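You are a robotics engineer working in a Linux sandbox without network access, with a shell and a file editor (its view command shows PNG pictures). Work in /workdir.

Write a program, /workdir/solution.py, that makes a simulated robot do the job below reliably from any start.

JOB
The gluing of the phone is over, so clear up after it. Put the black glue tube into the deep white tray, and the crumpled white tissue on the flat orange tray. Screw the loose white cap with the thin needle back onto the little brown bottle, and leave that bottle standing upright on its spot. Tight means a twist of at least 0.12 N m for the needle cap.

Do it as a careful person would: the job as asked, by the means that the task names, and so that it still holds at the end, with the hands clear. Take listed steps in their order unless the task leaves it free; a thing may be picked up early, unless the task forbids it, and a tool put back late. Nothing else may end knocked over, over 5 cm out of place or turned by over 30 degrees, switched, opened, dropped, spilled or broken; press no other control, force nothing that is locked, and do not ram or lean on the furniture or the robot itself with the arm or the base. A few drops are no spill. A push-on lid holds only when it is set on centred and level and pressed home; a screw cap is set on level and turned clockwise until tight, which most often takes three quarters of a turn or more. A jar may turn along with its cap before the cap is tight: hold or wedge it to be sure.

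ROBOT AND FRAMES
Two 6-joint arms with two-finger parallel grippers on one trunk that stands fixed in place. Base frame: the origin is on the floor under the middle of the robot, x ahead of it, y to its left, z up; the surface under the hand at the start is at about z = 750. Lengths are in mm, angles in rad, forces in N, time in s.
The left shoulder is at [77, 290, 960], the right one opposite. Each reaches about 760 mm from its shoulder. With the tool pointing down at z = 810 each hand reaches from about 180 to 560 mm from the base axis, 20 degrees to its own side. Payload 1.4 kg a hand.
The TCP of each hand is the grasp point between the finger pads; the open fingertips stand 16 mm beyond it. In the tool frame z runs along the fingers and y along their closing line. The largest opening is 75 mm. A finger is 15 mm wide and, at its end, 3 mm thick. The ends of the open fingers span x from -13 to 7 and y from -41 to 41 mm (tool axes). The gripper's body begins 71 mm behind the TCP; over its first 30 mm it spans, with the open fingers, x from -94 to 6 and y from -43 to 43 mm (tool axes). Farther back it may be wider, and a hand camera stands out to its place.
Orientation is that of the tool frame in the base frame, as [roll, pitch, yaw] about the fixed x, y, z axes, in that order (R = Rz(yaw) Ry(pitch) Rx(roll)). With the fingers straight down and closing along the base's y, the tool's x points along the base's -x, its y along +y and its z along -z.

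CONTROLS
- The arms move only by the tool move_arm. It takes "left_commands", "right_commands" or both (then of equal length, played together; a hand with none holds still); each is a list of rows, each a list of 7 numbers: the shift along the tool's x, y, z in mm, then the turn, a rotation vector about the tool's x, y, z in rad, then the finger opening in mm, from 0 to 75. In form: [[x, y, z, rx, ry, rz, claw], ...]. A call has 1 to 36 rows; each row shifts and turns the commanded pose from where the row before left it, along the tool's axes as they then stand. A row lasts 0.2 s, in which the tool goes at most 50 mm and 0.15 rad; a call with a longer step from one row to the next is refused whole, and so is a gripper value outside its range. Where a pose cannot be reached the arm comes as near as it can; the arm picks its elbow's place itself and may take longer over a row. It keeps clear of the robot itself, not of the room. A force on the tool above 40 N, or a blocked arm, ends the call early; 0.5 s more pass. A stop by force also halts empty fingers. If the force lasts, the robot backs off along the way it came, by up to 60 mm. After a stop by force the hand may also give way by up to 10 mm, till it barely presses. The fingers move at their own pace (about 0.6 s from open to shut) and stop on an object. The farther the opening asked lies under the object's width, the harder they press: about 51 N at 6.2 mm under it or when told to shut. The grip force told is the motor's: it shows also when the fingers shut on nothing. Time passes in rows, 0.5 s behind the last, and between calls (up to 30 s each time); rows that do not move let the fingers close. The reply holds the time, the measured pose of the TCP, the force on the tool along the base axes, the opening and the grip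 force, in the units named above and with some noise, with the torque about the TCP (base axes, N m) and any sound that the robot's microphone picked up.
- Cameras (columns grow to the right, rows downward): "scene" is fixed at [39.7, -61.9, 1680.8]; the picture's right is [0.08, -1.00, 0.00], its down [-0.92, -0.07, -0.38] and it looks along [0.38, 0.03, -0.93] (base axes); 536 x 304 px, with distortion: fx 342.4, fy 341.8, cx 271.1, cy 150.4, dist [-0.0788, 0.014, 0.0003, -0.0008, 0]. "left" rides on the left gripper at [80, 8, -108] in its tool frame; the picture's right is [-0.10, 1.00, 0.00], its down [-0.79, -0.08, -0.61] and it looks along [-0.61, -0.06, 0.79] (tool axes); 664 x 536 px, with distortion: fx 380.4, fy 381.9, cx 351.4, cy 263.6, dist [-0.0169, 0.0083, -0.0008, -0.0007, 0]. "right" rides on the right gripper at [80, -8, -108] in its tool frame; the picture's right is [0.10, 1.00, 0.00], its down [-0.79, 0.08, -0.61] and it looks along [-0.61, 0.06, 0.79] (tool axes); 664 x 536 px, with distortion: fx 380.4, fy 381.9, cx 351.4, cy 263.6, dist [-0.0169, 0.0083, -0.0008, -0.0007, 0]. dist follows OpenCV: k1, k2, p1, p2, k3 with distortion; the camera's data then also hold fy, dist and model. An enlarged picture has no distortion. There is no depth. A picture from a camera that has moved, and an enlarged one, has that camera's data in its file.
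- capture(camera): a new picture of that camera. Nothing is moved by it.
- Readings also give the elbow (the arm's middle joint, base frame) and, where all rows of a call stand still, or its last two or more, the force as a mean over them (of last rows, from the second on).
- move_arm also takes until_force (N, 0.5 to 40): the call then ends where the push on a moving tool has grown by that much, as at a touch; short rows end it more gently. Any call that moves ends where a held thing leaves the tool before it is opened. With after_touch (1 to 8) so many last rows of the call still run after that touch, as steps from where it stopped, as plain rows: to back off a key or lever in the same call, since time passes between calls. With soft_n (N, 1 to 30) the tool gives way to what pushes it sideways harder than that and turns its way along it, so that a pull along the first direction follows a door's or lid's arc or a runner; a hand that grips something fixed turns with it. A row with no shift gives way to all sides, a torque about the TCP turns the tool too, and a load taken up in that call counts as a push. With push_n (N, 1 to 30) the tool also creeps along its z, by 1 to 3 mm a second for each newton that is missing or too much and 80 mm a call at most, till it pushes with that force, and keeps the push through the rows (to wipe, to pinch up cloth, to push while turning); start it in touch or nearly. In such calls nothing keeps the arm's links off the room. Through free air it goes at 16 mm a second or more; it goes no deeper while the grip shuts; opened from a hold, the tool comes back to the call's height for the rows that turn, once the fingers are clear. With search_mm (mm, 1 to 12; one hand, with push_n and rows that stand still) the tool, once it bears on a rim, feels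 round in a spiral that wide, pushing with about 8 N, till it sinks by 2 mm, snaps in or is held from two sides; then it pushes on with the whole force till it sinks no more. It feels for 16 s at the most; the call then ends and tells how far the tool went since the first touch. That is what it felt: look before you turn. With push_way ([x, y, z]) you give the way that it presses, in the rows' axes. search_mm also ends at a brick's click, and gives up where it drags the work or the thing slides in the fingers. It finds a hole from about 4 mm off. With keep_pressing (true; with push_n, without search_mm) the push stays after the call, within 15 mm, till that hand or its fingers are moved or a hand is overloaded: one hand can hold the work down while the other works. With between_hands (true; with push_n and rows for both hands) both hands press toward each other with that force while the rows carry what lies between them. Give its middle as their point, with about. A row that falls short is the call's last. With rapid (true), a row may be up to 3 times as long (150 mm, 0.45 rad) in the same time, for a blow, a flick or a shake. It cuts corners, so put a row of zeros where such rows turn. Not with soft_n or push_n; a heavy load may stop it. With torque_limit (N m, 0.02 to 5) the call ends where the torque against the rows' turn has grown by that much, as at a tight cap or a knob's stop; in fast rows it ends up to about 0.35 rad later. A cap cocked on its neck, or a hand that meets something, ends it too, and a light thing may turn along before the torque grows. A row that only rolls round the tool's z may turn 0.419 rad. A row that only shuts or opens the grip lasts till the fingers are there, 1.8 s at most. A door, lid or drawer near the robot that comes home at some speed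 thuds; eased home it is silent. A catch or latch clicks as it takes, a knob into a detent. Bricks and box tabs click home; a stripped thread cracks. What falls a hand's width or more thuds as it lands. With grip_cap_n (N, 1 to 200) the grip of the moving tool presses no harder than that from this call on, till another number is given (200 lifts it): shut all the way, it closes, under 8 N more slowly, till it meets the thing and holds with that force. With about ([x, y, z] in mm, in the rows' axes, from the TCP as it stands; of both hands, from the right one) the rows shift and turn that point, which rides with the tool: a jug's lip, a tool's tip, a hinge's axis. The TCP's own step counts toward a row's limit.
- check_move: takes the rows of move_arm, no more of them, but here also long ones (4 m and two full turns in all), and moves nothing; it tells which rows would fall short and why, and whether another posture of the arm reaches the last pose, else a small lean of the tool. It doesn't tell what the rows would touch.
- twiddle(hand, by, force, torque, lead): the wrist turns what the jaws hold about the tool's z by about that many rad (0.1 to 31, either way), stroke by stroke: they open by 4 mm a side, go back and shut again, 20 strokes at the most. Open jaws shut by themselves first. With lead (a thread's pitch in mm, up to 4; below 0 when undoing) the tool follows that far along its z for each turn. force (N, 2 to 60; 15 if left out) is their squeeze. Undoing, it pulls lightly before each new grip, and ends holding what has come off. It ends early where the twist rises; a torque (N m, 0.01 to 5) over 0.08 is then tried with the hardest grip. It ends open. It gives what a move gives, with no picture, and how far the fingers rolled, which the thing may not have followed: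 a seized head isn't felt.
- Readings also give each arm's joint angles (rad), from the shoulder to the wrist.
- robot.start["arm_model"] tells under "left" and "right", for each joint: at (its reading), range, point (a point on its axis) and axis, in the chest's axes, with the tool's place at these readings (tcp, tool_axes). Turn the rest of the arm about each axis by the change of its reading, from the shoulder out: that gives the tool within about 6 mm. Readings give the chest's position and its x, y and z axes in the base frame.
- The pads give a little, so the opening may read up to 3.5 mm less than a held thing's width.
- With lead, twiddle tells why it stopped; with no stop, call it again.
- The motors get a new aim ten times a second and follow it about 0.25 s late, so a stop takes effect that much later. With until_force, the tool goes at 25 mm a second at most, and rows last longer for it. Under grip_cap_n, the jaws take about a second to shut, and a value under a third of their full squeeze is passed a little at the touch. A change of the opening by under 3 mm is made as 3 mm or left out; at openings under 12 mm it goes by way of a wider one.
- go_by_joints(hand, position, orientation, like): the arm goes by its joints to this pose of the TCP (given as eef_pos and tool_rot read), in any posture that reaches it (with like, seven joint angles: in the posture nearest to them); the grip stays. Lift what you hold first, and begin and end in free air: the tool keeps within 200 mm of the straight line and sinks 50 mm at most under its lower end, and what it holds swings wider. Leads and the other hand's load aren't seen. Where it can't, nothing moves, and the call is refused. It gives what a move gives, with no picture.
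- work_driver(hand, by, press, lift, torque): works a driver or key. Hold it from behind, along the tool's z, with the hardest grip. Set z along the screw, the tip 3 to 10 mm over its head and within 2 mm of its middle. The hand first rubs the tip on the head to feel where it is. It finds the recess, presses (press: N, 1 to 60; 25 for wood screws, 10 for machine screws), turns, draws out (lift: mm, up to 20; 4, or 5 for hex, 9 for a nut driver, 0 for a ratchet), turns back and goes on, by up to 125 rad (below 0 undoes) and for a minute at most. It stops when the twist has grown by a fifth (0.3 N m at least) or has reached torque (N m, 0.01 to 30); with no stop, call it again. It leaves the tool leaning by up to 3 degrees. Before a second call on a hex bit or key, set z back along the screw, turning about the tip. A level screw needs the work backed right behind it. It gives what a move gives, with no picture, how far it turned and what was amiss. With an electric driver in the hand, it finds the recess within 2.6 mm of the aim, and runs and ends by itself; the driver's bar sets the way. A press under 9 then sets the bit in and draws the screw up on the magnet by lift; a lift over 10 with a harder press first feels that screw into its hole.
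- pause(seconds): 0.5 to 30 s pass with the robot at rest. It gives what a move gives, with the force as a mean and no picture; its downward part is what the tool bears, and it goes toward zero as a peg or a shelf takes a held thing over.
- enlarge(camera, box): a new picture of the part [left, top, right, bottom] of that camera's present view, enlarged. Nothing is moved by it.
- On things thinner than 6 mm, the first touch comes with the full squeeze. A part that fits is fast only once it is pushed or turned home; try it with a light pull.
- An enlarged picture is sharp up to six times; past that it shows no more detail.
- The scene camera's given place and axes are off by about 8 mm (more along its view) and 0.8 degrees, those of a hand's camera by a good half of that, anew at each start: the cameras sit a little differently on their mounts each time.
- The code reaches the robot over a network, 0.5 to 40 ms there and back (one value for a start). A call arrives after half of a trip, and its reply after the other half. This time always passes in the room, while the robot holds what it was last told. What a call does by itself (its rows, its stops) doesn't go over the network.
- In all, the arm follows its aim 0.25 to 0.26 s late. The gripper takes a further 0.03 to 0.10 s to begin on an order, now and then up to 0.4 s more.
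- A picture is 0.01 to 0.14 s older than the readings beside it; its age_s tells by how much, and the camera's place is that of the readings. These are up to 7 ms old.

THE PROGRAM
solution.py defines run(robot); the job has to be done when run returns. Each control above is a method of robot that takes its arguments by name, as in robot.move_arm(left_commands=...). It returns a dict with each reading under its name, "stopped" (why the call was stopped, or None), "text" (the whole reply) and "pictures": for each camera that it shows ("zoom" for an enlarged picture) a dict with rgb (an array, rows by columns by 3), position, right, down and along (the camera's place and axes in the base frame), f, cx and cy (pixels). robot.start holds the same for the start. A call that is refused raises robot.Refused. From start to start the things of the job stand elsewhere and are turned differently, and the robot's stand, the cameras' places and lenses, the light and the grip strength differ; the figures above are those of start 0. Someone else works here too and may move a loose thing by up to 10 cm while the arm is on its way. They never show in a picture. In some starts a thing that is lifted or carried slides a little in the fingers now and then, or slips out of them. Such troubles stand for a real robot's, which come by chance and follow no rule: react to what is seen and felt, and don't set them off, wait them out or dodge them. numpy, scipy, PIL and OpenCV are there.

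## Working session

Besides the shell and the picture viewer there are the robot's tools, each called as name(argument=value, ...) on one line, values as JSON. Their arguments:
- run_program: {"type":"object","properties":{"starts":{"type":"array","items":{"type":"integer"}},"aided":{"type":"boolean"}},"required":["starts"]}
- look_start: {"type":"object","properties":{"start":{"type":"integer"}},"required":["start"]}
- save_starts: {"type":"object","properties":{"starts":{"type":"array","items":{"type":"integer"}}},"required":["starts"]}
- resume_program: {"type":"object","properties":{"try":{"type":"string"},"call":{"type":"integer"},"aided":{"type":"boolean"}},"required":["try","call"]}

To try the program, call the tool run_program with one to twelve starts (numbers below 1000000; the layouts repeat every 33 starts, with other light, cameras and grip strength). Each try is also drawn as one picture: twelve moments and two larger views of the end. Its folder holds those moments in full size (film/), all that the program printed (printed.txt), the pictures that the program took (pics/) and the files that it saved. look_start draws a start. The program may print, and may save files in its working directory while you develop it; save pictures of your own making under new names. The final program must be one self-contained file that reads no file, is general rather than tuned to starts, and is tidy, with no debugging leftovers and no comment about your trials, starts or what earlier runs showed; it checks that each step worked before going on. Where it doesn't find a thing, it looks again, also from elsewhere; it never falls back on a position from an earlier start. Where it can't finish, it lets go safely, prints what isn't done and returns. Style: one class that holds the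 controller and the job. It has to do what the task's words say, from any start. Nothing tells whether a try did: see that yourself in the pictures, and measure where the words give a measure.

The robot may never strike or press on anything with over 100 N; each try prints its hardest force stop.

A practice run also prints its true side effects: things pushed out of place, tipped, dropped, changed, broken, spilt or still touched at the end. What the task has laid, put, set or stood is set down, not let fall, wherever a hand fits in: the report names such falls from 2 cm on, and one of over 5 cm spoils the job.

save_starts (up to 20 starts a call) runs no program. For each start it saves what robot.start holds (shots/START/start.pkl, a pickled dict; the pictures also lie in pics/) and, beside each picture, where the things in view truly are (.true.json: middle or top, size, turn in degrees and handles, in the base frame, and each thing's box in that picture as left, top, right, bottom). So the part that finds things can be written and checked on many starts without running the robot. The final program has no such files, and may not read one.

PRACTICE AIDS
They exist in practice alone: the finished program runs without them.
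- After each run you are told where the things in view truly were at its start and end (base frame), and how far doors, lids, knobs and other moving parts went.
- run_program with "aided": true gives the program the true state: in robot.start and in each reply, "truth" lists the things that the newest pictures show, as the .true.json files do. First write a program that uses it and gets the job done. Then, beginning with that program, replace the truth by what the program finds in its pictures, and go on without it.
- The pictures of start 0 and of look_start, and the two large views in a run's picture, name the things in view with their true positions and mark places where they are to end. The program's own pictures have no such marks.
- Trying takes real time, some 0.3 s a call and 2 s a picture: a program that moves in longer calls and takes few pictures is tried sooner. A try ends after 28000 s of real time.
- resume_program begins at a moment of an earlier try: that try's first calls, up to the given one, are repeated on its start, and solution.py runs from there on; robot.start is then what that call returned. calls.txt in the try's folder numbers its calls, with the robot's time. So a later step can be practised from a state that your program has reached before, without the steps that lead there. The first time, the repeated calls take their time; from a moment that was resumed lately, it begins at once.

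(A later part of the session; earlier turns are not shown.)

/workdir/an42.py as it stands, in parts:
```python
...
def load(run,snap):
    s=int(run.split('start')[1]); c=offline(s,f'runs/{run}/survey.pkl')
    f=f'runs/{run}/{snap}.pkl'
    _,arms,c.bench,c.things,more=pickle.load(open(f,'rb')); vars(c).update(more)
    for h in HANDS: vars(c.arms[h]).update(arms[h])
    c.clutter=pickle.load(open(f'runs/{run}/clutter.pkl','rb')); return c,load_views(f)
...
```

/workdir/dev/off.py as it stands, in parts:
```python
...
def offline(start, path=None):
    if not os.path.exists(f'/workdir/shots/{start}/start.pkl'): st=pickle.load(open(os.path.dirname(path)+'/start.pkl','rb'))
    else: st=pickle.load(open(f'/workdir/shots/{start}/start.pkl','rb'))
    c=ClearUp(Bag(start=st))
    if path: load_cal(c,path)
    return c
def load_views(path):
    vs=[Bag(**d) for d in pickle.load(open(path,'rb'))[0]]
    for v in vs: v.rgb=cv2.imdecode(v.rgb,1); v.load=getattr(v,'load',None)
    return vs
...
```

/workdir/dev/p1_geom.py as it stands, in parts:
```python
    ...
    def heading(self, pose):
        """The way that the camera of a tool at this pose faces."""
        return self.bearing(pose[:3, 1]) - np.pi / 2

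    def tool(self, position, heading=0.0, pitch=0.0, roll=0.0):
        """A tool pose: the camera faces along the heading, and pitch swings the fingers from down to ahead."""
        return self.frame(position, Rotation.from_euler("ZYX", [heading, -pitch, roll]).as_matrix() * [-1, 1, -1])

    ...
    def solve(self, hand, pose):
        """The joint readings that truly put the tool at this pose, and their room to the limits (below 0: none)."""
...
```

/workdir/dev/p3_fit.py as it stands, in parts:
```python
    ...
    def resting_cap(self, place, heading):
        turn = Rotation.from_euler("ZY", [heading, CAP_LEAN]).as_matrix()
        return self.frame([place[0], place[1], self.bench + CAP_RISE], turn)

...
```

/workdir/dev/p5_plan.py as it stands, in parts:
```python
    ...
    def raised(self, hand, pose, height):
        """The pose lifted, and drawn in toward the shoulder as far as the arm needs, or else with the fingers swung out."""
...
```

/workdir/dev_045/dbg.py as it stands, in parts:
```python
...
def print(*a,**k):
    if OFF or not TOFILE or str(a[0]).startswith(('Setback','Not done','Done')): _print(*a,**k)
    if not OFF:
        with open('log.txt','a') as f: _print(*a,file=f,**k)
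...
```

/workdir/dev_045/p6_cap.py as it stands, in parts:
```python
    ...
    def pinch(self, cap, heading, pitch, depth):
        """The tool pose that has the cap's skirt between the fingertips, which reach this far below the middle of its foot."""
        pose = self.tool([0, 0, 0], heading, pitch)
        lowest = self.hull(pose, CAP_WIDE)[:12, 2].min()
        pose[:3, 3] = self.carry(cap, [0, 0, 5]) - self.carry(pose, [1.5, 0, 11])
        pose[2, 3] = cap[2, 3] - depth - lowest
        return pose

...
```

run_program(starts=[55,36,129,136,135,123,137,26], aided=true)

```text
start 55: the program ran to its end; ended at 765 s after 608 calls; force stops 0; side effects: none; picture: runs/054_start55/film.png
truly, at the start (base frame, mm): black glue tube middle [592.0, 137.0, 760.0], turned 161.0 degrees; white tray top [675.0, -62.0, 753.0], turned 45.0 degrees; crumpled tissue middle [638.0, 267.0, 758.0]; silicone parts tray middle [320.0, 68.0, 755.0], turned 76.0 degrees; needle bottle middle [452.0, -67.0, 774.0], turned -6.0 degrees; cap of the black glue tube middle [577.0, 195.0, 766.0], turned 161.0 degrees; alcohol pad tin middle [424.0, -219.0, 757.0], turned 45.0 degrees; cleaning sponge middle [353.0, -283.0, 761.0]; needle cap middle [482.0, -6.0, 763.0], turned 48.0 degrees; lid middle [541.0, -220.0, 860.0], turned -135.0 degrees; alcohol bottle middle [541.0, -220.0, 806.0], turned -135.0 degrees; big plastic cup middle [503.0, -275.0, 785.0], turned 45.0 degrees; lid middle [593.0, -188.0, 831.0], turned -135.0 degrees; small plastic cup middle [458.0, -317.0, 770.0], turned 45.0 degrees; spare battery middle [399.0, -357.0, 752.0], turned 49.0 degrees; toothbrush middle [251.0, -378.0, 758.0], turned 49.0 degrees
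truly, at the end (base frame, mm): black glue tube middle [664.0, -75.0, 764.0], turned -102.0 degrees; white tray top [675.0, -62.0, 753.0], turned 45.0 degrees; crumpled tissue middle [319.0, -26.0, 766.0]; silicone parts tray middle [319.0, -27.0, 755.0], turned 77.0 degrees; needle bottle middle [458.0, -68.0, 774.0], turned -156.0 degrees; toothbrush middle [251.0, -378.0, 758.0], turned 49.0 degrees; spare battery middle [307.0, -442.0, 752.0], turned 40.0 degrees; heating plate middle [170.0, -594.0, 790.0], turned 45.0 degrees; cleaning sponge middle [353.0, -283.0, 761.0]; spare battery middle [399.0, -357.0, 752.0], turned 49.0 degrees; small plastic cup middle [458.0, -317.0, 770.0], turned 45.0 degrees; alcohol pad tin middle [424.0, -219.0, 757.0], turned 45.0 degrees; big plastic cup middle [503.0, -275.0, 785.0], turned 45.0 degrees; job sheet middle [457.0, -585.0, 752.0], its own corners [[452.0, -672.0, 750.0], [539.0, -614.0, 752.0], [462.0, -497.0, 752.0], [375.0, -555.0, 752.0]], 100% lying open; lid middle [541.0, -220.0, 860.0], turned -135.0 degrees; mouse pad middle [515.0, -538.0, 751.0], turned 45.0 degrees
truly, parts that move: holder jaw slides from 0 (shut) to 35 (open) mm: -0 at the start, -0 to -0 on the way, -0 at the end; fan switch slides from 0 (shut) to 6 (open) mm: 0 at the start, 0 to 0 on the way, 0 at the end
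Setback: the left arm does not reach [581. 136. 792.]
Setback: the left arm was stopped: stopped in row 4 (left hand): the held thing left the tool; the commanded pose is now the measured one
Setback: the cap sits aslant in the fingers
Setback: the cap sits aslant in the fingers
Setback: the right arm fell short
Done.

start 36: the program ran to its end; ended at 430 s after 327 calls; force stops 0; side effects: none; picture: runs/054_start36/film.png
truly, at the start (base frame, mm): black glue tube middle [592.0, 137.0, 760.0], turned 161.0 degrees; white tray top [654.0, -38.0, 753.0], turned -139.0 degrees; crumpled tissue middle [638.0, 267.0, 758.0]; silicone parts tray middle [442.0, 196.0, 755.0], turned 65.0 degrees; needle bottle middle [337.0, -150.0, 774.0], turned -89.0 degrees; alcohol pad tin middle [424.0, -219.0, 757.0], turned 45.0 degrees; cleaning sponge middle [353.0, -283.0, 761.0]; lid middle [541.0, -220.0, 860.0], turned -135.0 degrees; needle cap middle [482.0, -6.0, 763.0], turned 48.0 degrees; alcohol bottle middle [541.0, -220.0, 806.0], turned -135.0 degrees; big plastic cup middle [503.0, -275.0, 785.0], turned 45.0 degrees; lid middle [593.0, -188.0, 831.0], turned -135.0 degrees; small plastic cup middle [458.0, -317.0, 770.0], turned 45.0 degrees; toothbrush middle [251.0, -378.0, 758.0], turned 49.0 degrees; spare battery middle [399.0, -357.0, 752.0], turned 49.0 degrees; flux bottle middle [593.0, -188.0, 791.0], turned -135.0 degrees
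truly, at the end (base frame, mm): black glue tube middle [645.0, -47.0, 764.0], turned 93.0 degrees; white tray top [653.0, -36.0, 753.0], turned -139.0 degrees; crumpled tissue middle [454.0, 201.0, 767.0]; silicone parts tray middle [442.0, 196.0, 755.0], turned 65.0 degrees; needle bottle middle [338.0, -149.0, 774.0], turned -3.0 degrees; toothbrush middle [251.0, -378.0, 758.0], turned 49.0 degrees; spare battery middle [307.0, -442.0, 752.0], turned 40.0 degrees; heating plate middle [170.0, -594.0, 790.0], turned 45.0 degrees; cleaning sponge middle [353.0, -283.0, 761.0]; spare battery middle [399.0, -357.0, 752.0], turned 49.0 degrees; small plastic cup middle [458.0, -317.0, 770.0], turned 45.0 degrees; needle cap middle [353.0, -135.0, 798.0], turned -105.0 degrees; alcohol pad tin middle [424.0, -219.0, 757.0], turned 45.0 degrees; job sheet middle [457.0, -585.0, 752.0], its own corners [[452.0, -672.0, 750.0], [539.0, -614.0, 752.0], [462.0, -497.0, 752.0], [375.0, -555.0, 752.0]], 100% lying open; big plastic cup middle [503.0, -275.0, 785.0], turned 45.0 degrees; lid middle [541.0, -220.0, 860.0], turned -135.0 degrees
truly, parts that move: holder jaw slides from 0 (shut) to 35 (open) mm: -0 at the start, -0 to -0 on the way, -0 at the end
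Setback: the cap sits aslant in the fingers
Done.

start 129: the program ran to its end; ended at 327 s after 244 calls; force stops 0; side effects: none; picture: runs/054_start129/film.png
truly, at the start (base frame, mm): black glue tube middle [321.0, 116.0, 760.0], turned -154.0 degrees; white tray top [521.0, 33.0, 753.0], turned 90.0 degrees; crumpled tissue middle [262.0, 240.0, 758.0]; silicone parts tray middle [209.0, -70.0, 755.0], turned 164.0 degrees; needle bottle middle [331.0, -231.0, 774.0], turned -61.0 degrees; cap of the black glue tube middle [270.0, 146.0, 766.0], turned -154.0 degrees; lid middle [538.0, -173.0, 860.0], turned -90.0 degrees; alcohol pad tin middle [455.0, -255.0, 757.0], turned 90.0 degrees; needle cap middle [345.0, -63.0, 763.0], turned 93.0 degrees; alcohol bottle middle [538.0, -173.0, 806.0], turned -90.0 degrees; lid middle [552.0, -114.0, 831.0], turned -90.0 degrees; cleaning sponge middle [450.0, -350.0, 761.0]; big plastic cup middle [550.0, -239.0, 785.0], turned 90.0 degrees; flux bottle middle [552.0, -114.0, 791.0], turned -90.0 degrees; power supply plug middle [455.0, 225.0, 783.0], turned 90.0 degrees; small plastic cup middle [548.0, -300.0, 770.0], turned 90.0 degrees
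truly, at the end (base frame, mm): black glue tube middle [522.0, 40.0, 764.0], turned -42.0 degrees; white tray top [520.0, 33.0, 753.0], turned 90.0 degrees; crumpled tissue middle [213.0, -76.0, 766.0]; silicone parts tray middle [209.0, -70.0, 755.0], turned 164.0 degrees; needle bottle middle [329.0, -232.0, 774.0], turned 6.0 degrees; lid middle [340.0, 380.0, 782.0], turned 90.0 degrees; lid middle [340.0, 440.0, 782.0], turned 90.0 degrees; lid middle [340.0, 320.0, 782.0], turned 90.0 degrees; solder mask jar middle [340.0, 380.0, 767.0], turned 90.0 degrees; tip cleaner jar middle [340.0, 440.0, 767.0], turned 90.0 degrees; solder paste jar middle [340.0, 320.0, 767.0], turned 90.0 degrees; needle cap middle [346.0, -220.0, 798.0], turned -113.0 degrees; bench power supply middle [487.0, 368.0, 803.0], turned 90.0 degrees; solder station plug middle [470.0, 505.0, 783.0], turned 90.0 degrees; cleaning sponge middle [450.0, -350.0, 761.0]; toothbrush middle [445.0, -490.0, 758.0], turned 94.0 degrees
truly, parts that move: focus knob turns from -150 (shut) to 150 (open) degrees: -0.8 at the start, -0.8 to -0.8 on the way, -0.8 at the end; fan switch slides from 0 (shut) to 6 (open) mm: 0 at the start, 0 to 0 on the way, 0 at the end; fan rotor turns from 0 (shut) to 360 (open) degrees: 0 at the start, 0 to 0 on the way, 0 at the end
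Done.

start 136: the program ran to its end; ended at 461 s after 315 calls; force stops 0; side effects: none; picture: runs/054_start136/film.png
truly, at the start (base frame, mm): black glue tube middle [321.0, 66.0, 760.0], turned -154.0 degrees; white tray top [521.0, -17.0, 753.0], turned 90.0 degrees; crumpled tissue middle [262.0, 190.0, 758.0]; silicone parts tray middle [247.0, -123.0, 755.0], turned -74.0 degrees; needle bottle middle [341.0, -183.0, 774.0], turned -114.0 degrees; cap of the black glue tube middle [270.0, 96.0, 766.0], turned -154.0 degrees; lid middle [538.0, -223.0, 860.0], turned -90.0 degrees; power supply plug middle [455.0, 175.0, 783.0], turned 90.0 degrees; needle cap middle [345.0, -113.0, 763.0], turned 93.0 degrees; lid middle [340.0, 270.0, 782.0], turned 90.0 degrees; lid middle [552.0, -164.0, 831.0], turned -90.0 degrees; solder paste jar middle [340.0, 270.0, 767.0], turned 90.0 degrees; alcohol bottle middle [538.0, -223.0, 806.0], turned -90.0 degrees; alcohol pad tin middle [455.0, -305.0, 757.0], turned 90.0 degrees; lid middle [340.0, 330.0, 782.0], turned 90.0 degrees; power supply mains cord middle [481.0, 220.0, 763.0]
truly, at the end (base frame, mm): black glue tube middle [521.0, 2.0, 764.0], turned -43.0 degrees; white tray top [519.0, -17.0, 753.0], turned 90.0 degrees; crumpled tissue middle [225.0, -33.0, 766.0]; silicone parts tray middle [226.0, -31.0, 755.0], turned -73.0 degrees; needle bottle middle [345.0, -180.0, 774.0], turned 143.0 degrees; lid middle [340.0, 390.0, 782.0], turned 90.0 degrees; lid middle [340.0, 330.0, 782.0], turned 90.0 degrees; tip cleaner jar middle [340.0, 390.0, 767.0], turned 90.0 degrees; solder mask jar middle [340.0, 330.0, 767.0], turned 90.0 degrees; lid middle [340.0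, 270.0, 782.0], turned 90.0 degrees; solder paste jar middle [340.0, 270.0, 767.0], turned 90.0 degrees; solder station plug middle [470.0, 455.0, 783.0], turned 90.0 degrees; cleaning sponge middle [450.0, -400.0, 761.0]; bench power supply middle [487.0, 318.0, 803.0], turned 90.0 degrees; needle cap middle [360.0, -166.0, 798.0], turned -106.0 degrees; alcohol pad tin middle [455.0, -305.0, 757.0], turned 90.0 degrees
truly, parts that move: focus knob turns from -150 (shut) to 150 (open) degrees: -0.8 at the start, -0.8 to -0.8 on the way, -0.8 at the end; fan switch slides from 0 (shut) to 6 (open) mm: 0 at the start, 0 to 0 on the way, 0 at the end; fan rotor turns from 0 (shut) to 360 (open) degrees: 0 at the start, 0 to 0 on the way, 0 at the end; lamp switch slides from 0 (shut) to 6 (open) mm: -0 at the start, -0 to -0 on the way, -0 at the end
Setback: the orange tray has been moved
Setback: the cap is not seen to sit well in the fingers
Setback: the cap is not seen to sit well in the fingers
Done.

start 135: the program ran to its end; ended at 491 s after 340 calls; force stops 0; side effects: none; picture: runs/054_start135/film.png
truly, at the start (base frame, mm): black glue tube middle [592.0, 138.0, 760.0], turned 161.0 degrees; white tray top [654.0, -37.0, 753.0], turned -139.0 degrees; crumpled tissue middle [638.0, 268.0, 758.0]; silicone parts tray middle [442.0, 196.0, 755.0], turned 65.0 degrees; needle bottle middle [337.0, -150.0, 774.0], turned -89.0 degrees; alcohol pad tin middle [424.0, -219.0, 757.0], turned 45.0 degrees; lid middle [541.0, -220.0, 860.0], turned -135.0 degrees; cleaning sponge middle [353.0, -283.0, 761.0]; needle cap middle [482.0, -5.0, 763.0], turned 48.0 degrees; alcohol bottle middle [541.0, -220.0, 806.0], turned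 -135.0 degrees; big plastic cup middle [503.0, -275.0, 785.0], turned 45.0 degrees; lid middle [593.0, -188.0, 831.0], turned -135.0 degrees; small plastic cup middle [458.0, -317.0, 770.0], turned 45.0 degrees; flux bottle middle [593.0, -188.0, 791.0], turned -135.0 degrees; spare battery middle [400.0, -357.0, 752.0], turned 49.0 degrees; toothbrush middle [251.0, -378.0, 758.0], turned 49.0 degrees
truly, at the end (base frame, mm): black glue tube middle [653.0, -41.0, 764.0], turned -88.0 degrees; white tray top [654.0, -38.0, 753.0], turned -139.0 degrees; crumpled tissue middle [445.0, 194.0, 766.0]; silicone parts tray middle [442.0, 196.0, 755.0], turned 65.0 degrees; needle bottle middle [334.0, -148.0, 774.0], turned -47.0 degrees; toothbrush middle [251.0, -378.0, 758.0], turned 49.0 degrees; spare battery middle [308.0, -442.0, 752.0], turned 40.0 degrees; heating plate middle [170.0, -594.0, 790.0], turned 45.0 degrees; cleaning sponge middle [353.0, -283.0, 761.0]; spare battery middle [400.0, -357.0, 752.0], turned 49.0 degrees; small plastic cup middle [458.0, -317.0, 770.0], turned 45.0 degrees; needle cap middle [349.0, -135.0, 798.0], turned -107.0 degrees; alcohol pad tin middle [424.0, -219.0, 757.0], turned 45.0 degrees; job sheet middle [457.0, -584.0, 752.0], its own corners [[452.0, -672.0, 750.0], [540.0, -614.0, 752.0], [462.0, -497.0, 752.0], [375.0, -555.0, 752.0]], 100% lying open; big plastic cup middle [503.0, -275.0, 785.0], turned 45.0 degrees; lid middle [541.0, -220.0, 860.0], turned -135.0 degrees
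truly, parts that move: holder jaw slides from 0 (shut) to 35 (open) mm: -0 at the start, -0 to -0 on the way, -0 at the end; primary mouse button turns from 0 (shut) to 2 (open) degrees: -0 at the start, -0 to -0 on the way, -0 at the end; secondary mouse button turns from 0 (shut) to 2 (open) degrees: -0 at the start, -0 to -0 on the way, -0 at the end
Setback: the cap sits aslant in the fingers
Done.

start 123: the program ran to its end; ended at 342 s after 217 calls; force stops 0; side effects: none; picture: runs/054_start123/film.png
truly, at the start (base frame, mm): black glue tube middle [321.0, 116.0, 760.0], turned -154.0 degrees; white tray top [474.0, 44.0, 753.0], turned 90.0 degrees; crumpled tissue middle [262.0, 240.0, 758.0]; silicone parts tray middle [227.0, -117.0, 755.0], turned -52.0 degrees; needle bottle middle [378.0, -221.0, 774.0], turned 34.0 degrees; cap of the black glue tube middle [270.0, 146.0, 766.0], turned -154.0 degrees; lid middle [538.0, -173.0, 860.0], turned -90.0 degrees; alcohol pad tin middle [455.0, -255.0, 757.0], turned 90.0 degrees; power supply plug middle [455.0, 225.0, 783.0], turned 90.0 degrees; needle cap middle [345.0, -63.0, 763.0], turned 93.0 degrees; alcohol bottle middle [538.0, -173.0, 806.0], turned -90.0 degrees; lid middle [552.0, -114.0, 831.0], turned -90.0 degrees; lid middle [340.0, 320.0, 782.0], turned 90.0 degrees; cleaning sponge middle [450.0, -350.0, 761.0]; white tray middle [474.0, 44.0, 766.0], turned 90.0 degrees; big plastic cup middle [550.0, -239.0, 785.0], turned 90.0 degrees
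truly, at the end (base frame, mm): black glue tube middle [475.0, 51.0, 764.0], turned -40.0 degrees; white tray top [474.0, 44.0, 753.0], turned 90.0 degrees; crumpled tissue middle [235.0, -114.0, 775.0]; silicone parts tray middle [227.0, -117.0, 755.0], turned -52.0 degrees; needle bottle middle [371.0, -224.0, 774.0], turned 123.0 degrees; lid middle [340.0, 440.0, 782.0], turned 90.0 degrees; lid middle [340.0, 380.0, 782.0], turned 90.0 degrees; lid middle [340.0, 320.0, 782.0], turned 90.0 degrees; tip cleaner jar middle [340.0, 440.0, 767.0], turned 90.0 degrees; solder mask jar middle [340.0, 380.0, 767.0], turned 90.0 degrees; solder paste jar middle [340.0, 320.0, 767.0], turned 90.0 degrees; needle cap middle [385.0, -209.0, 798.0], turned -101.0 degrees; cleaning sponge middle [450.0, -350.0, 761.0]; toothbrush middle [445.0, -490.0, 758.0], turned 94.0 degrees; alcohol pad tin middle [455.0, -255.0, 757.0], turned 90.0 degrees; solder station plug middle [470.0, 505.0, 783.0], turned 90.0 degrees
truly, parts that move: focus knob turns from -150 (shut) to 150 (open) degrees: -0.8 at the start, -0.8 to -0.8 on the way, -0.8 at the end; fan switch slides from 0 (shut) to 6 (open) mm: 0 at the start, 0 to 0 on the way, 0 at the end; fan rotor turns from 0 (shut) to 360 (open) degrees: 0 at the start, 0 to 0 on the way, 0 at the end
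Done.

start 137: the program ran to its end; ended at 534 s after 479 calls; force stops 0; side effects: none; picture: runs/054_start137/film.png
truly, at the start (base frame, mm): black glue tube middle [592.0, 138.0, 760.0], turned 161.0 degrees; white tray top [675.0, -62.0, 753.0], turned 45.0 degrees; crumpled tissue middle [638.0, 268.0, 758.0]; silicone parts tray middle [397.0, 155.0, 755.0], turned 53.0 degrees; needle bottle middle [405.0, -115.0, 774.0], turned 105.0 degrees; cap of the black glue tube middle [577.0, 195.0, 766.0], turned 161.0 degrees; alcohol pad tin middle [424.0, -219.0, 757.0], turned 45.0 degrees; needle cap middle [482.0, -5.0, 763.0], turned 48.0 degrees; cleaning sponge middle [353.0, -283.0, 761.0]; lid middle [541.0, -220.0, 860.0], turned -135.0 degrees; alcohol bottle middle [541.0, -220.0, 806.0], turned -135.0 degrees; big plastic cup middle [503.0, -275.0, 785.0], turned 45.0 degrees; lid middle [593.0, -188.0, 831.0], turned -135.0 degrees; small plastic cup middle [458.0, -317.0, 770.0], turned 45.0 degrees; toothbrush middle [251.0, -378.0, 758.0], turned 49.0 degrees; spare battery middle [400.0, -357.0, 752.0], turned 49.0 degrees
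truly, at the end (base frame, mm): black glue tube middle [653.0, -77.0, 764.0], turned 150.0 degrees; white tray top [675.0, -62.0, 753.0], turned 45.0 degrees; crumpled tissue middle [448.0, 99.0, 766.0]; silicone parts tray middle [442.0, 98.0, 755.0], turned 46.0 degrees; needle bottle middle [401.0, -117.0, 774.0], turned 177.0 degrees; toothbrush middle [251.0, -378.0, 758.0], turned 49.0 degrees; spare battery middle [308.0, -442.0, 752.0], turned 40.0 degrees; heating plate middle [170.0, -594.0, 790.0], turned 45.0 degrees; cleaning sponge middle [353.0, -283.0, 761.0]; spare battery middle [400.0, -357.0, 752.0], turned 49.0 degrees; small plastic cup middle [458.0, -317.0, 770.0], turned 45.0 degrees; alcohol pad tin middle [424.0, -219.0, 757.0], turned 45.0 degrees; job sheet middle [457.0, -584.0, 752.0], its own corners [[452.0, -672.0, 750.0], [540.0, -614.0, 752.0], [462.0, -497.0, 752.0], [375.0, -555.0, 752.0]], 100% lying open; big plastic cup middle [503.0, -275.0, 785.0], turned 45.0 degrees; needle cap middle [416.0, -104.0, 798.0], turned -107.0 degrees; lid middle [541.0, -220.0, 860.0], turned -135.0 degrees
truly, parts that move: holder jaw slides from 0 (shut) to 35 (open) mm: -0 at the start, -0 to -0 on the way, -0 at the end
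Setback: the cap sits aslant in the fingers
Done.

start 26: the program ran to its end; ended at 352 s after 225 calls; force stops 0; side effects: none; picture: runs/054_start26/film.png
truly, at the start (base frame, mm): black glue tube middle [321.0, 116.0, 760.0], turned -154.0 degrees; white tray top [521.0, 33.0, 753.0], turned 90.0 degrees; crumpled tissue middle [262.0, 240.0, 758.0]; silicone parts tray middle [215.0, -91.0, 755.0], turned -75.0 degrees; needle bottle middle [336.0, -137.0, 774.0], turned -32.0 degrees; cap of the black glue tube middle [270.0, 146.0, 766.0], turned -154.0 degrees; lid middle [538.0, -173.0, 860.0], turned -90.0 degrees; alcohol pad tin middle [455.0, -255.0, 757.0], turned 90.0 degrees; alcohol bottle middle [538.0, -173.0, 806.0], turned -90.0 degrees; needle cap middle [345.0, -63.0, 763.0], turned 93.0 degrees; lid middle [552.0, -114.0, 831.0], turned -90.0 degrees; power supply plug middle [455.0, 225.0, 783.0], turned 90.0 degrees; cleaning sponge middle [450.0, -350.0, 761.0]; big plastic cup middle [550.0, -239.0, 785.0], turned 90.0 degrees; lid middle [340.0, 320.0, 782.0], turned 90.0 degrees; flux bottle middle [552.0, -114.0, 791.0], turned -90.0 degrees
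truly, at the end (base frame, mm): black glue tube middle [521.0, 35.0, 764.0], turned -34.0 degrees; white tray top [521.0, 33.0, 753.0], turned 90.0 degrees; crumpled tissue middle [213.0, -100.0, 766.0]; silicone parts tray middle [215.0, -91.0, 755.0], turned -75.0 degrees; needle bottle middle [330.0, -141.0, 774.0], turned 24.0 degrees; lid middle [340.0, 440.0, 782.0], turned 90.0 degrees; lid middle [340.0, 380.0, 782.0], turned 90.0 degrees; lid middle [340.0, 320.0, 782.0], turned 90.0 degrees; tip cleaner jar middle [340.0, 440.0, 767.0], turned 90.0 degrees; solder mask jar middle [340.0, 380.0, 767.0], turned 90.0 degrees; solder paste jar middle [340.0, 320.0, 767.0], turned 90.0 degrees; cleaning sponge middle [450.0, -350.0, 761.0]; toothbrush middle [445.0, -490.0, 758.0], turned 94.0 degrees; needle cap middle [345.0, -126.0, 798.0], turned -102.0 degrees; solder station plug middle [470.0, 505.0, 783.0], turned 90.0 degrees; bench power supply middle [487.0, 368.0, 803.0], turned 90.0 degrees
truly, parts that move: focus knob turns from -150 (shut) to 150 (open) degrees: -0.8 at the start, -0.8 to -0.8 on the way, -0.8 at the end; fan switch slides from 0 (shut) to 6 (open) mm: 0 at the start, 0 to 0 on the way, 0 at the end; fan rotor turns from 0 (shut) to 360 (open) degrees: 0 at the start, 0 to 0 on the way, 0 at the end
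Done.
```

```bash
cd /workdir; grep -n -B4 -A1 "Setback" runs/054_start55/log.txt | cut -c1-150; echo; grep -n -B2 -A1 "Setback.*cap" runs/054_start136/log.txt | cut -c1-150; grep -h "twist" runs/054_*/log.txt | cut -c1-60
```

```text
1-62.9 bench 744.8 {'glue tube': '(572,129,0|104)', 'tissue': '(618,257,0|-1)', 'white tray': '(657,-70,0|45)', 'orange tray': '(309,64,0|76)', 'bottl
2-62.9 pick left (572,130,19|h-76 p20 r0)
3-92.2 see glue tube 0.71 (580,138,0|103) d [8. 9.]
4-94.3 see glue tube 0.81 (581,135,0|102) d [ 0. -3.]
5:Setback: the left arm does not reach [581. 136. 792.]
6-98.7 pick left (580,139,18|h-258 p-10 r0)
--
8-108.3 see glue tube 0.76 (583,133,0|103) d [ 0. -0.]
9-121.8 grip (583,137,17|h-257 p-10 r-0) 30.1 24.8 [6.8, -1.8, 0.3]
10-123.1 put None
11-123.1 relay 9.8 (527,118,18|h-138 p-10 r0)
12:Setback: the left arm was stopped: stopped in row 4 (left hand): the held thing left the tool; the commanded pose is now the measured one
13-130.5 pick left (568,136,19|h-77 p30 r0)
--
73-454.7 4 loose (489,-7,0|16) 0.76 2.15
74-465.7 aim [-0.53 -1.51 -0.37]
75-468.4 grip (489,-6,15|h7 p12 r0) 17.4 51.1 [-4.9, -4.6, 0.4]
76-469.7 5 held [-0.56  0.03 -0.83  3.55  0.14 14.4 ] 0.85 2.17
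77:Setback: the cap sits aslant in the fingers
78-476.1 touch (494,-4,16|h6 p13 r0) 17.4 50.9 [-9.6, -6.9, 0.7]
--
83-500.6 9 loose (491,-4,0|4) 0.84 2.2
84-506.1 aim [-0.56 -0.5   0.34]
85-508.7 grip (493,-5,19|h4 p17 r0) 17.4 51.7 [-0.5, 1.1, 0.6]
86-510.1 10 held [-0.65 -0.01 -0.76  7.56 -0.   16.81] 0.83 2.12
87:Setback: the cap sits aslant in the fingers
88-521.0 touch (442,30,25|h-24 p23 r-1) 17.4 51.0 [-1.8, 1.0, -0.2]
89-526.9 pick right (443,30,21|h-204 p7 r0)
90-539.9 11 loose (444,29,-0|-14) 0.76 2.64
91:Setback: the right arm fell short
92-547.8 pick left (447,28,17|h-18 p2 r0)

35-215.0 over [-1.1   0.04 35.52] 3.3
36-221.4 8 held [-0.15 -0.01 -0.99  0.19  0.39 21.56] 0.59 1.97
37:Setback: the cap is not seen to sit well in the fingers
38-229.2 touch (346,-59,25|h-240 p-12 r1) 17.3 51.7 [0.3, 1.2, -0.1]
--
46-258.9 13 held [-0.02 -0.   -1.    1.26  0.3  20.36] 0.72 2.03
47-273.9 14 held [-0.23 -0.02 -0.97 -3.97  4.38 20.95] 0.4 2.23
48:Setback: the cap is not seen to sit well in the fingers
49-281.1 touch (355,-65,23|h-230 p19 r0) 17.3 52.0 [0.9, 0.4, 0.5]
313.0 twist 0.255 [0.0, -0.14, 0.3] [-0.1, 0.05, -0.21]
297.4 twist 0.265 [0.03, -0.09, 0.33] [-0.06, 0.02, -0.2]
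446.1 twist 0.22999999999999998 [-0.04, -0.06, 0.25] [-0.18,
462.9 twist 0.29000000000000004 [0.05, 0.02, 0.3] [-0.13, -0
415.7 twist 0.22499999999999998 [-0.17, 0.0, 0.22] [-0.03, 0
431.8 twist 0.275 [-0.02, 0.07, 0.33] [-0.08, 0.0, -0.22]
504.2 twist 0.28500000000000003 [-0.01, -0.12, 0.38] [-0.11,
309.2 twist 0.195 [-0.08, -0.08, 0.28] [-0.13, 0.05, -0.11]
323.6 twist 0.295 [-0.01, -0.14, 0.37] [-0.07, 0.06, -0.22]
401.9 twist 0.465 [-0.06, -0.26, 0.53] [-0.01, 0.12, -0.4]
720.0 twist 0.15 [0.0, -0.19, 0.21] [-0.05, 0.12, -0.09]
735.4 twist 0.365 [0.03, -0.11, 0.41] [-0.23, -0.05, -0.32]
```

View /workdir/runs/054_start123/film.png

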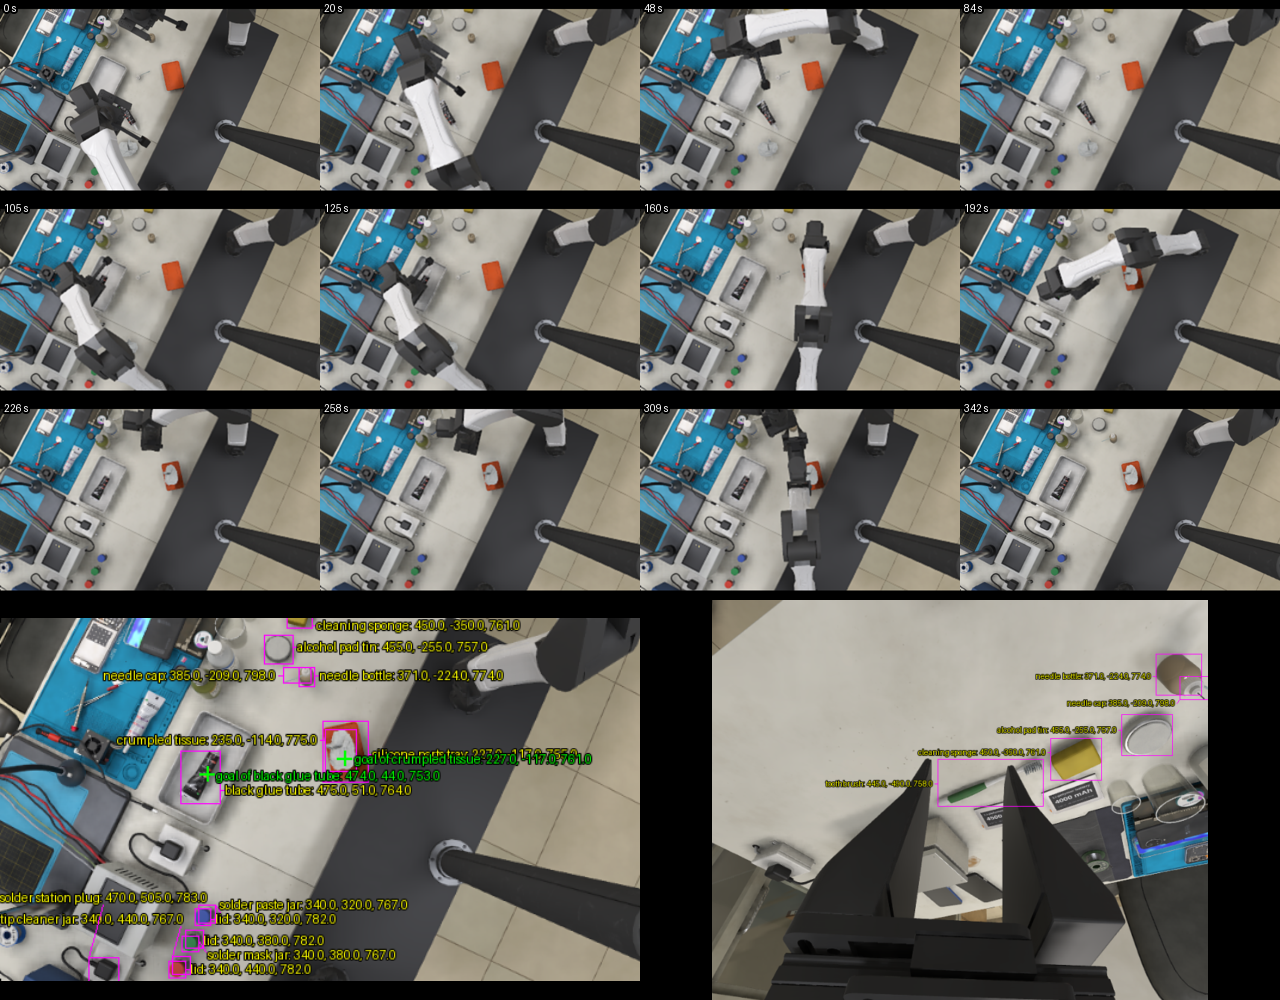

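```bash
cd /workdir; sed -n 28,60p runs/054_start136/log.txt | cut -c1-130; python - <<'E'
exec(open('/workdir/dev/off.py').read())
fs=['runs/054_start136/f006_held.png','runs/054_start136/f008_held.png','runs/054_start136/f014_held.png']
fs=[glob.glob(f[:-9]+'_*.png')[0] for f in fs]
ims=[cv2.convertScaleAbs(cv2.imread(f),alpha=1.5) for f in fs]
cv2.imwrite('s.png',np.hstack(ims))
c=offline(55,'runs/054_start55/f011.pkl'); v=load_views('runs/054_start55/f011.pkl')[0]; _,_,c.bench,c.things=pickle.load(open('runs/054_start55/f011.pkl','rb'))[:4]
print(v.angles,v.tool[:3,3],np.degrees(c.heading(v.tool)),c.arms['right'].limits.T)
cap=c.resting_cap([444,29],np.radians(-14))
for hd in (-204,-194):
  p=c.pinch(c.resting_cap([444,29],np.radians(hd+180)),np.radians(hd),np.radians(7),-1.2)
  for z in (90,45,0): q=c.raised('right',p,z); print(hd,z,q[:3,3],*c.solve('right',q))
E
```

```text
200.3 3 loose (347,-85,5|62) 0.82 2.17
205.4 4 loose (348,-86,6|62) 0.76 1.87
207.4 aim [0.4  0.37 0.15]
209.7 grip (351,-81,25|h52 p-13 r0) 17.3 52.1 [3.5, 2.7, -0.5]
210.8 5 held [-0.17 -0.   -0.99  0.74  0.33 20.71] 0.73 1.76
215.0 6 held [-0.11 -0.01 -0.99 -0.2   0.36 21.89] 0.73 1.83
215.0 7 bottle [ 338.1  -171.89  744.03] 0.87 1.89
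215.0 over [-1.1   0.04 35.52] 3.3
221.4 8 held [-0.15 -0.01 -0.99  0.19  0.39 21.56] 0.59 1.97
Setback: the cap is not seen to sit well in the fingers
229.2 touch (346,-59,25|h-240 p-12 r1) 17.3 51.7 [0.3, 1.2, -0.1]
235.1 pick right (345,-60,21|h-59 p17 r-0)
242.5 9 loose (348,-63,4|121) 0.66 2.07
243.9 10 loose (348,-63,4|131) 0.8 2.05
245.2 11 loose (348,-63,4|130) 0.83 2.05
250.3 12 loose (348,-63,5|121) 0.84 1.85
255.3 aim [-0.29 -0.26 -0.58]
257.6 grip (345,-60,24|h-59 p18 r-0) 17.3 51.5 [-2.5, -1.9, 0.3]
258.9 13 held [-0.02 -0.   -1.    1.26  0.3  20.36] 0.72 2.03
273.9 14 held [-0.23 -0.02 -0.97 -3.97  4.38 20.95] 0.4 2.23
Setback: the cap is not seen to sit well in the fingers
281.1 touch (355,-65,23|h-230 p19 r0) 17.3 52.0 [0.9, 0.4, 0.5]
286.9 pick right (354,-64,22|h-230 p22 r0)
288.6 15 loose (351,-61,3|-40) 0.81 2.3
290.0 16 loose (351,-61,3|-46) 0.75 2.65
291.3 17 loose (351,-61,4|-46) 0.87 2.49
296.4 18 loose (351,-61,5|-46) 0.81 2.6
301.1 aim [-0.61 -0.08 -0.35]
303.4 grip (356,-66,25|h-226 p21 r-0) 17.2 51.8 [0.1, 1.0, 1.3]
304.5 19 held [-0.13  0.01 -0.99  1.05  0.25 21.53] 0.74 2.37
307.1 20 held [-0.13  0.01 -0.99  0.95  0.21 21.78] 0.73 2.44
307.1 21 bottle [ 338.39 -172.65  743.94] 0.93 1.95
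307.1 over [ 0.18  2.02 37.16] 0.18
[ 0.79  1.01  0.75  1.35  1.49 -1.98] [443.36  32.42 858.22] -204.0911957622843 [[-2.58 -1.54  0.03 -1.54  0.03 -2.06]
 [ 3.02  2.06  3.05  1.54  3.11  2.06]]
-204 90 [445.28  28.43 855.59] [ 0.78  1.02  0.73  1.37  1.49 -1.99] 0.0717423529414778
-204 45 [445.28  28.43 810.59] [ 0.78  1.04  0.88  1.21  1.49 -1.99] 0.07174211503883798
-204 0 [445.28  28.43 765.59] [ 0.78  1.09  0.96  1.07  1.49 -1.99] 0.0717422211478671Traceback (most recent call last):
  File "<stdin>", line 11, in <module>
  File "main", line 998, in raised
Setback: the right arm does not reach above [445.  29. 766.]
```

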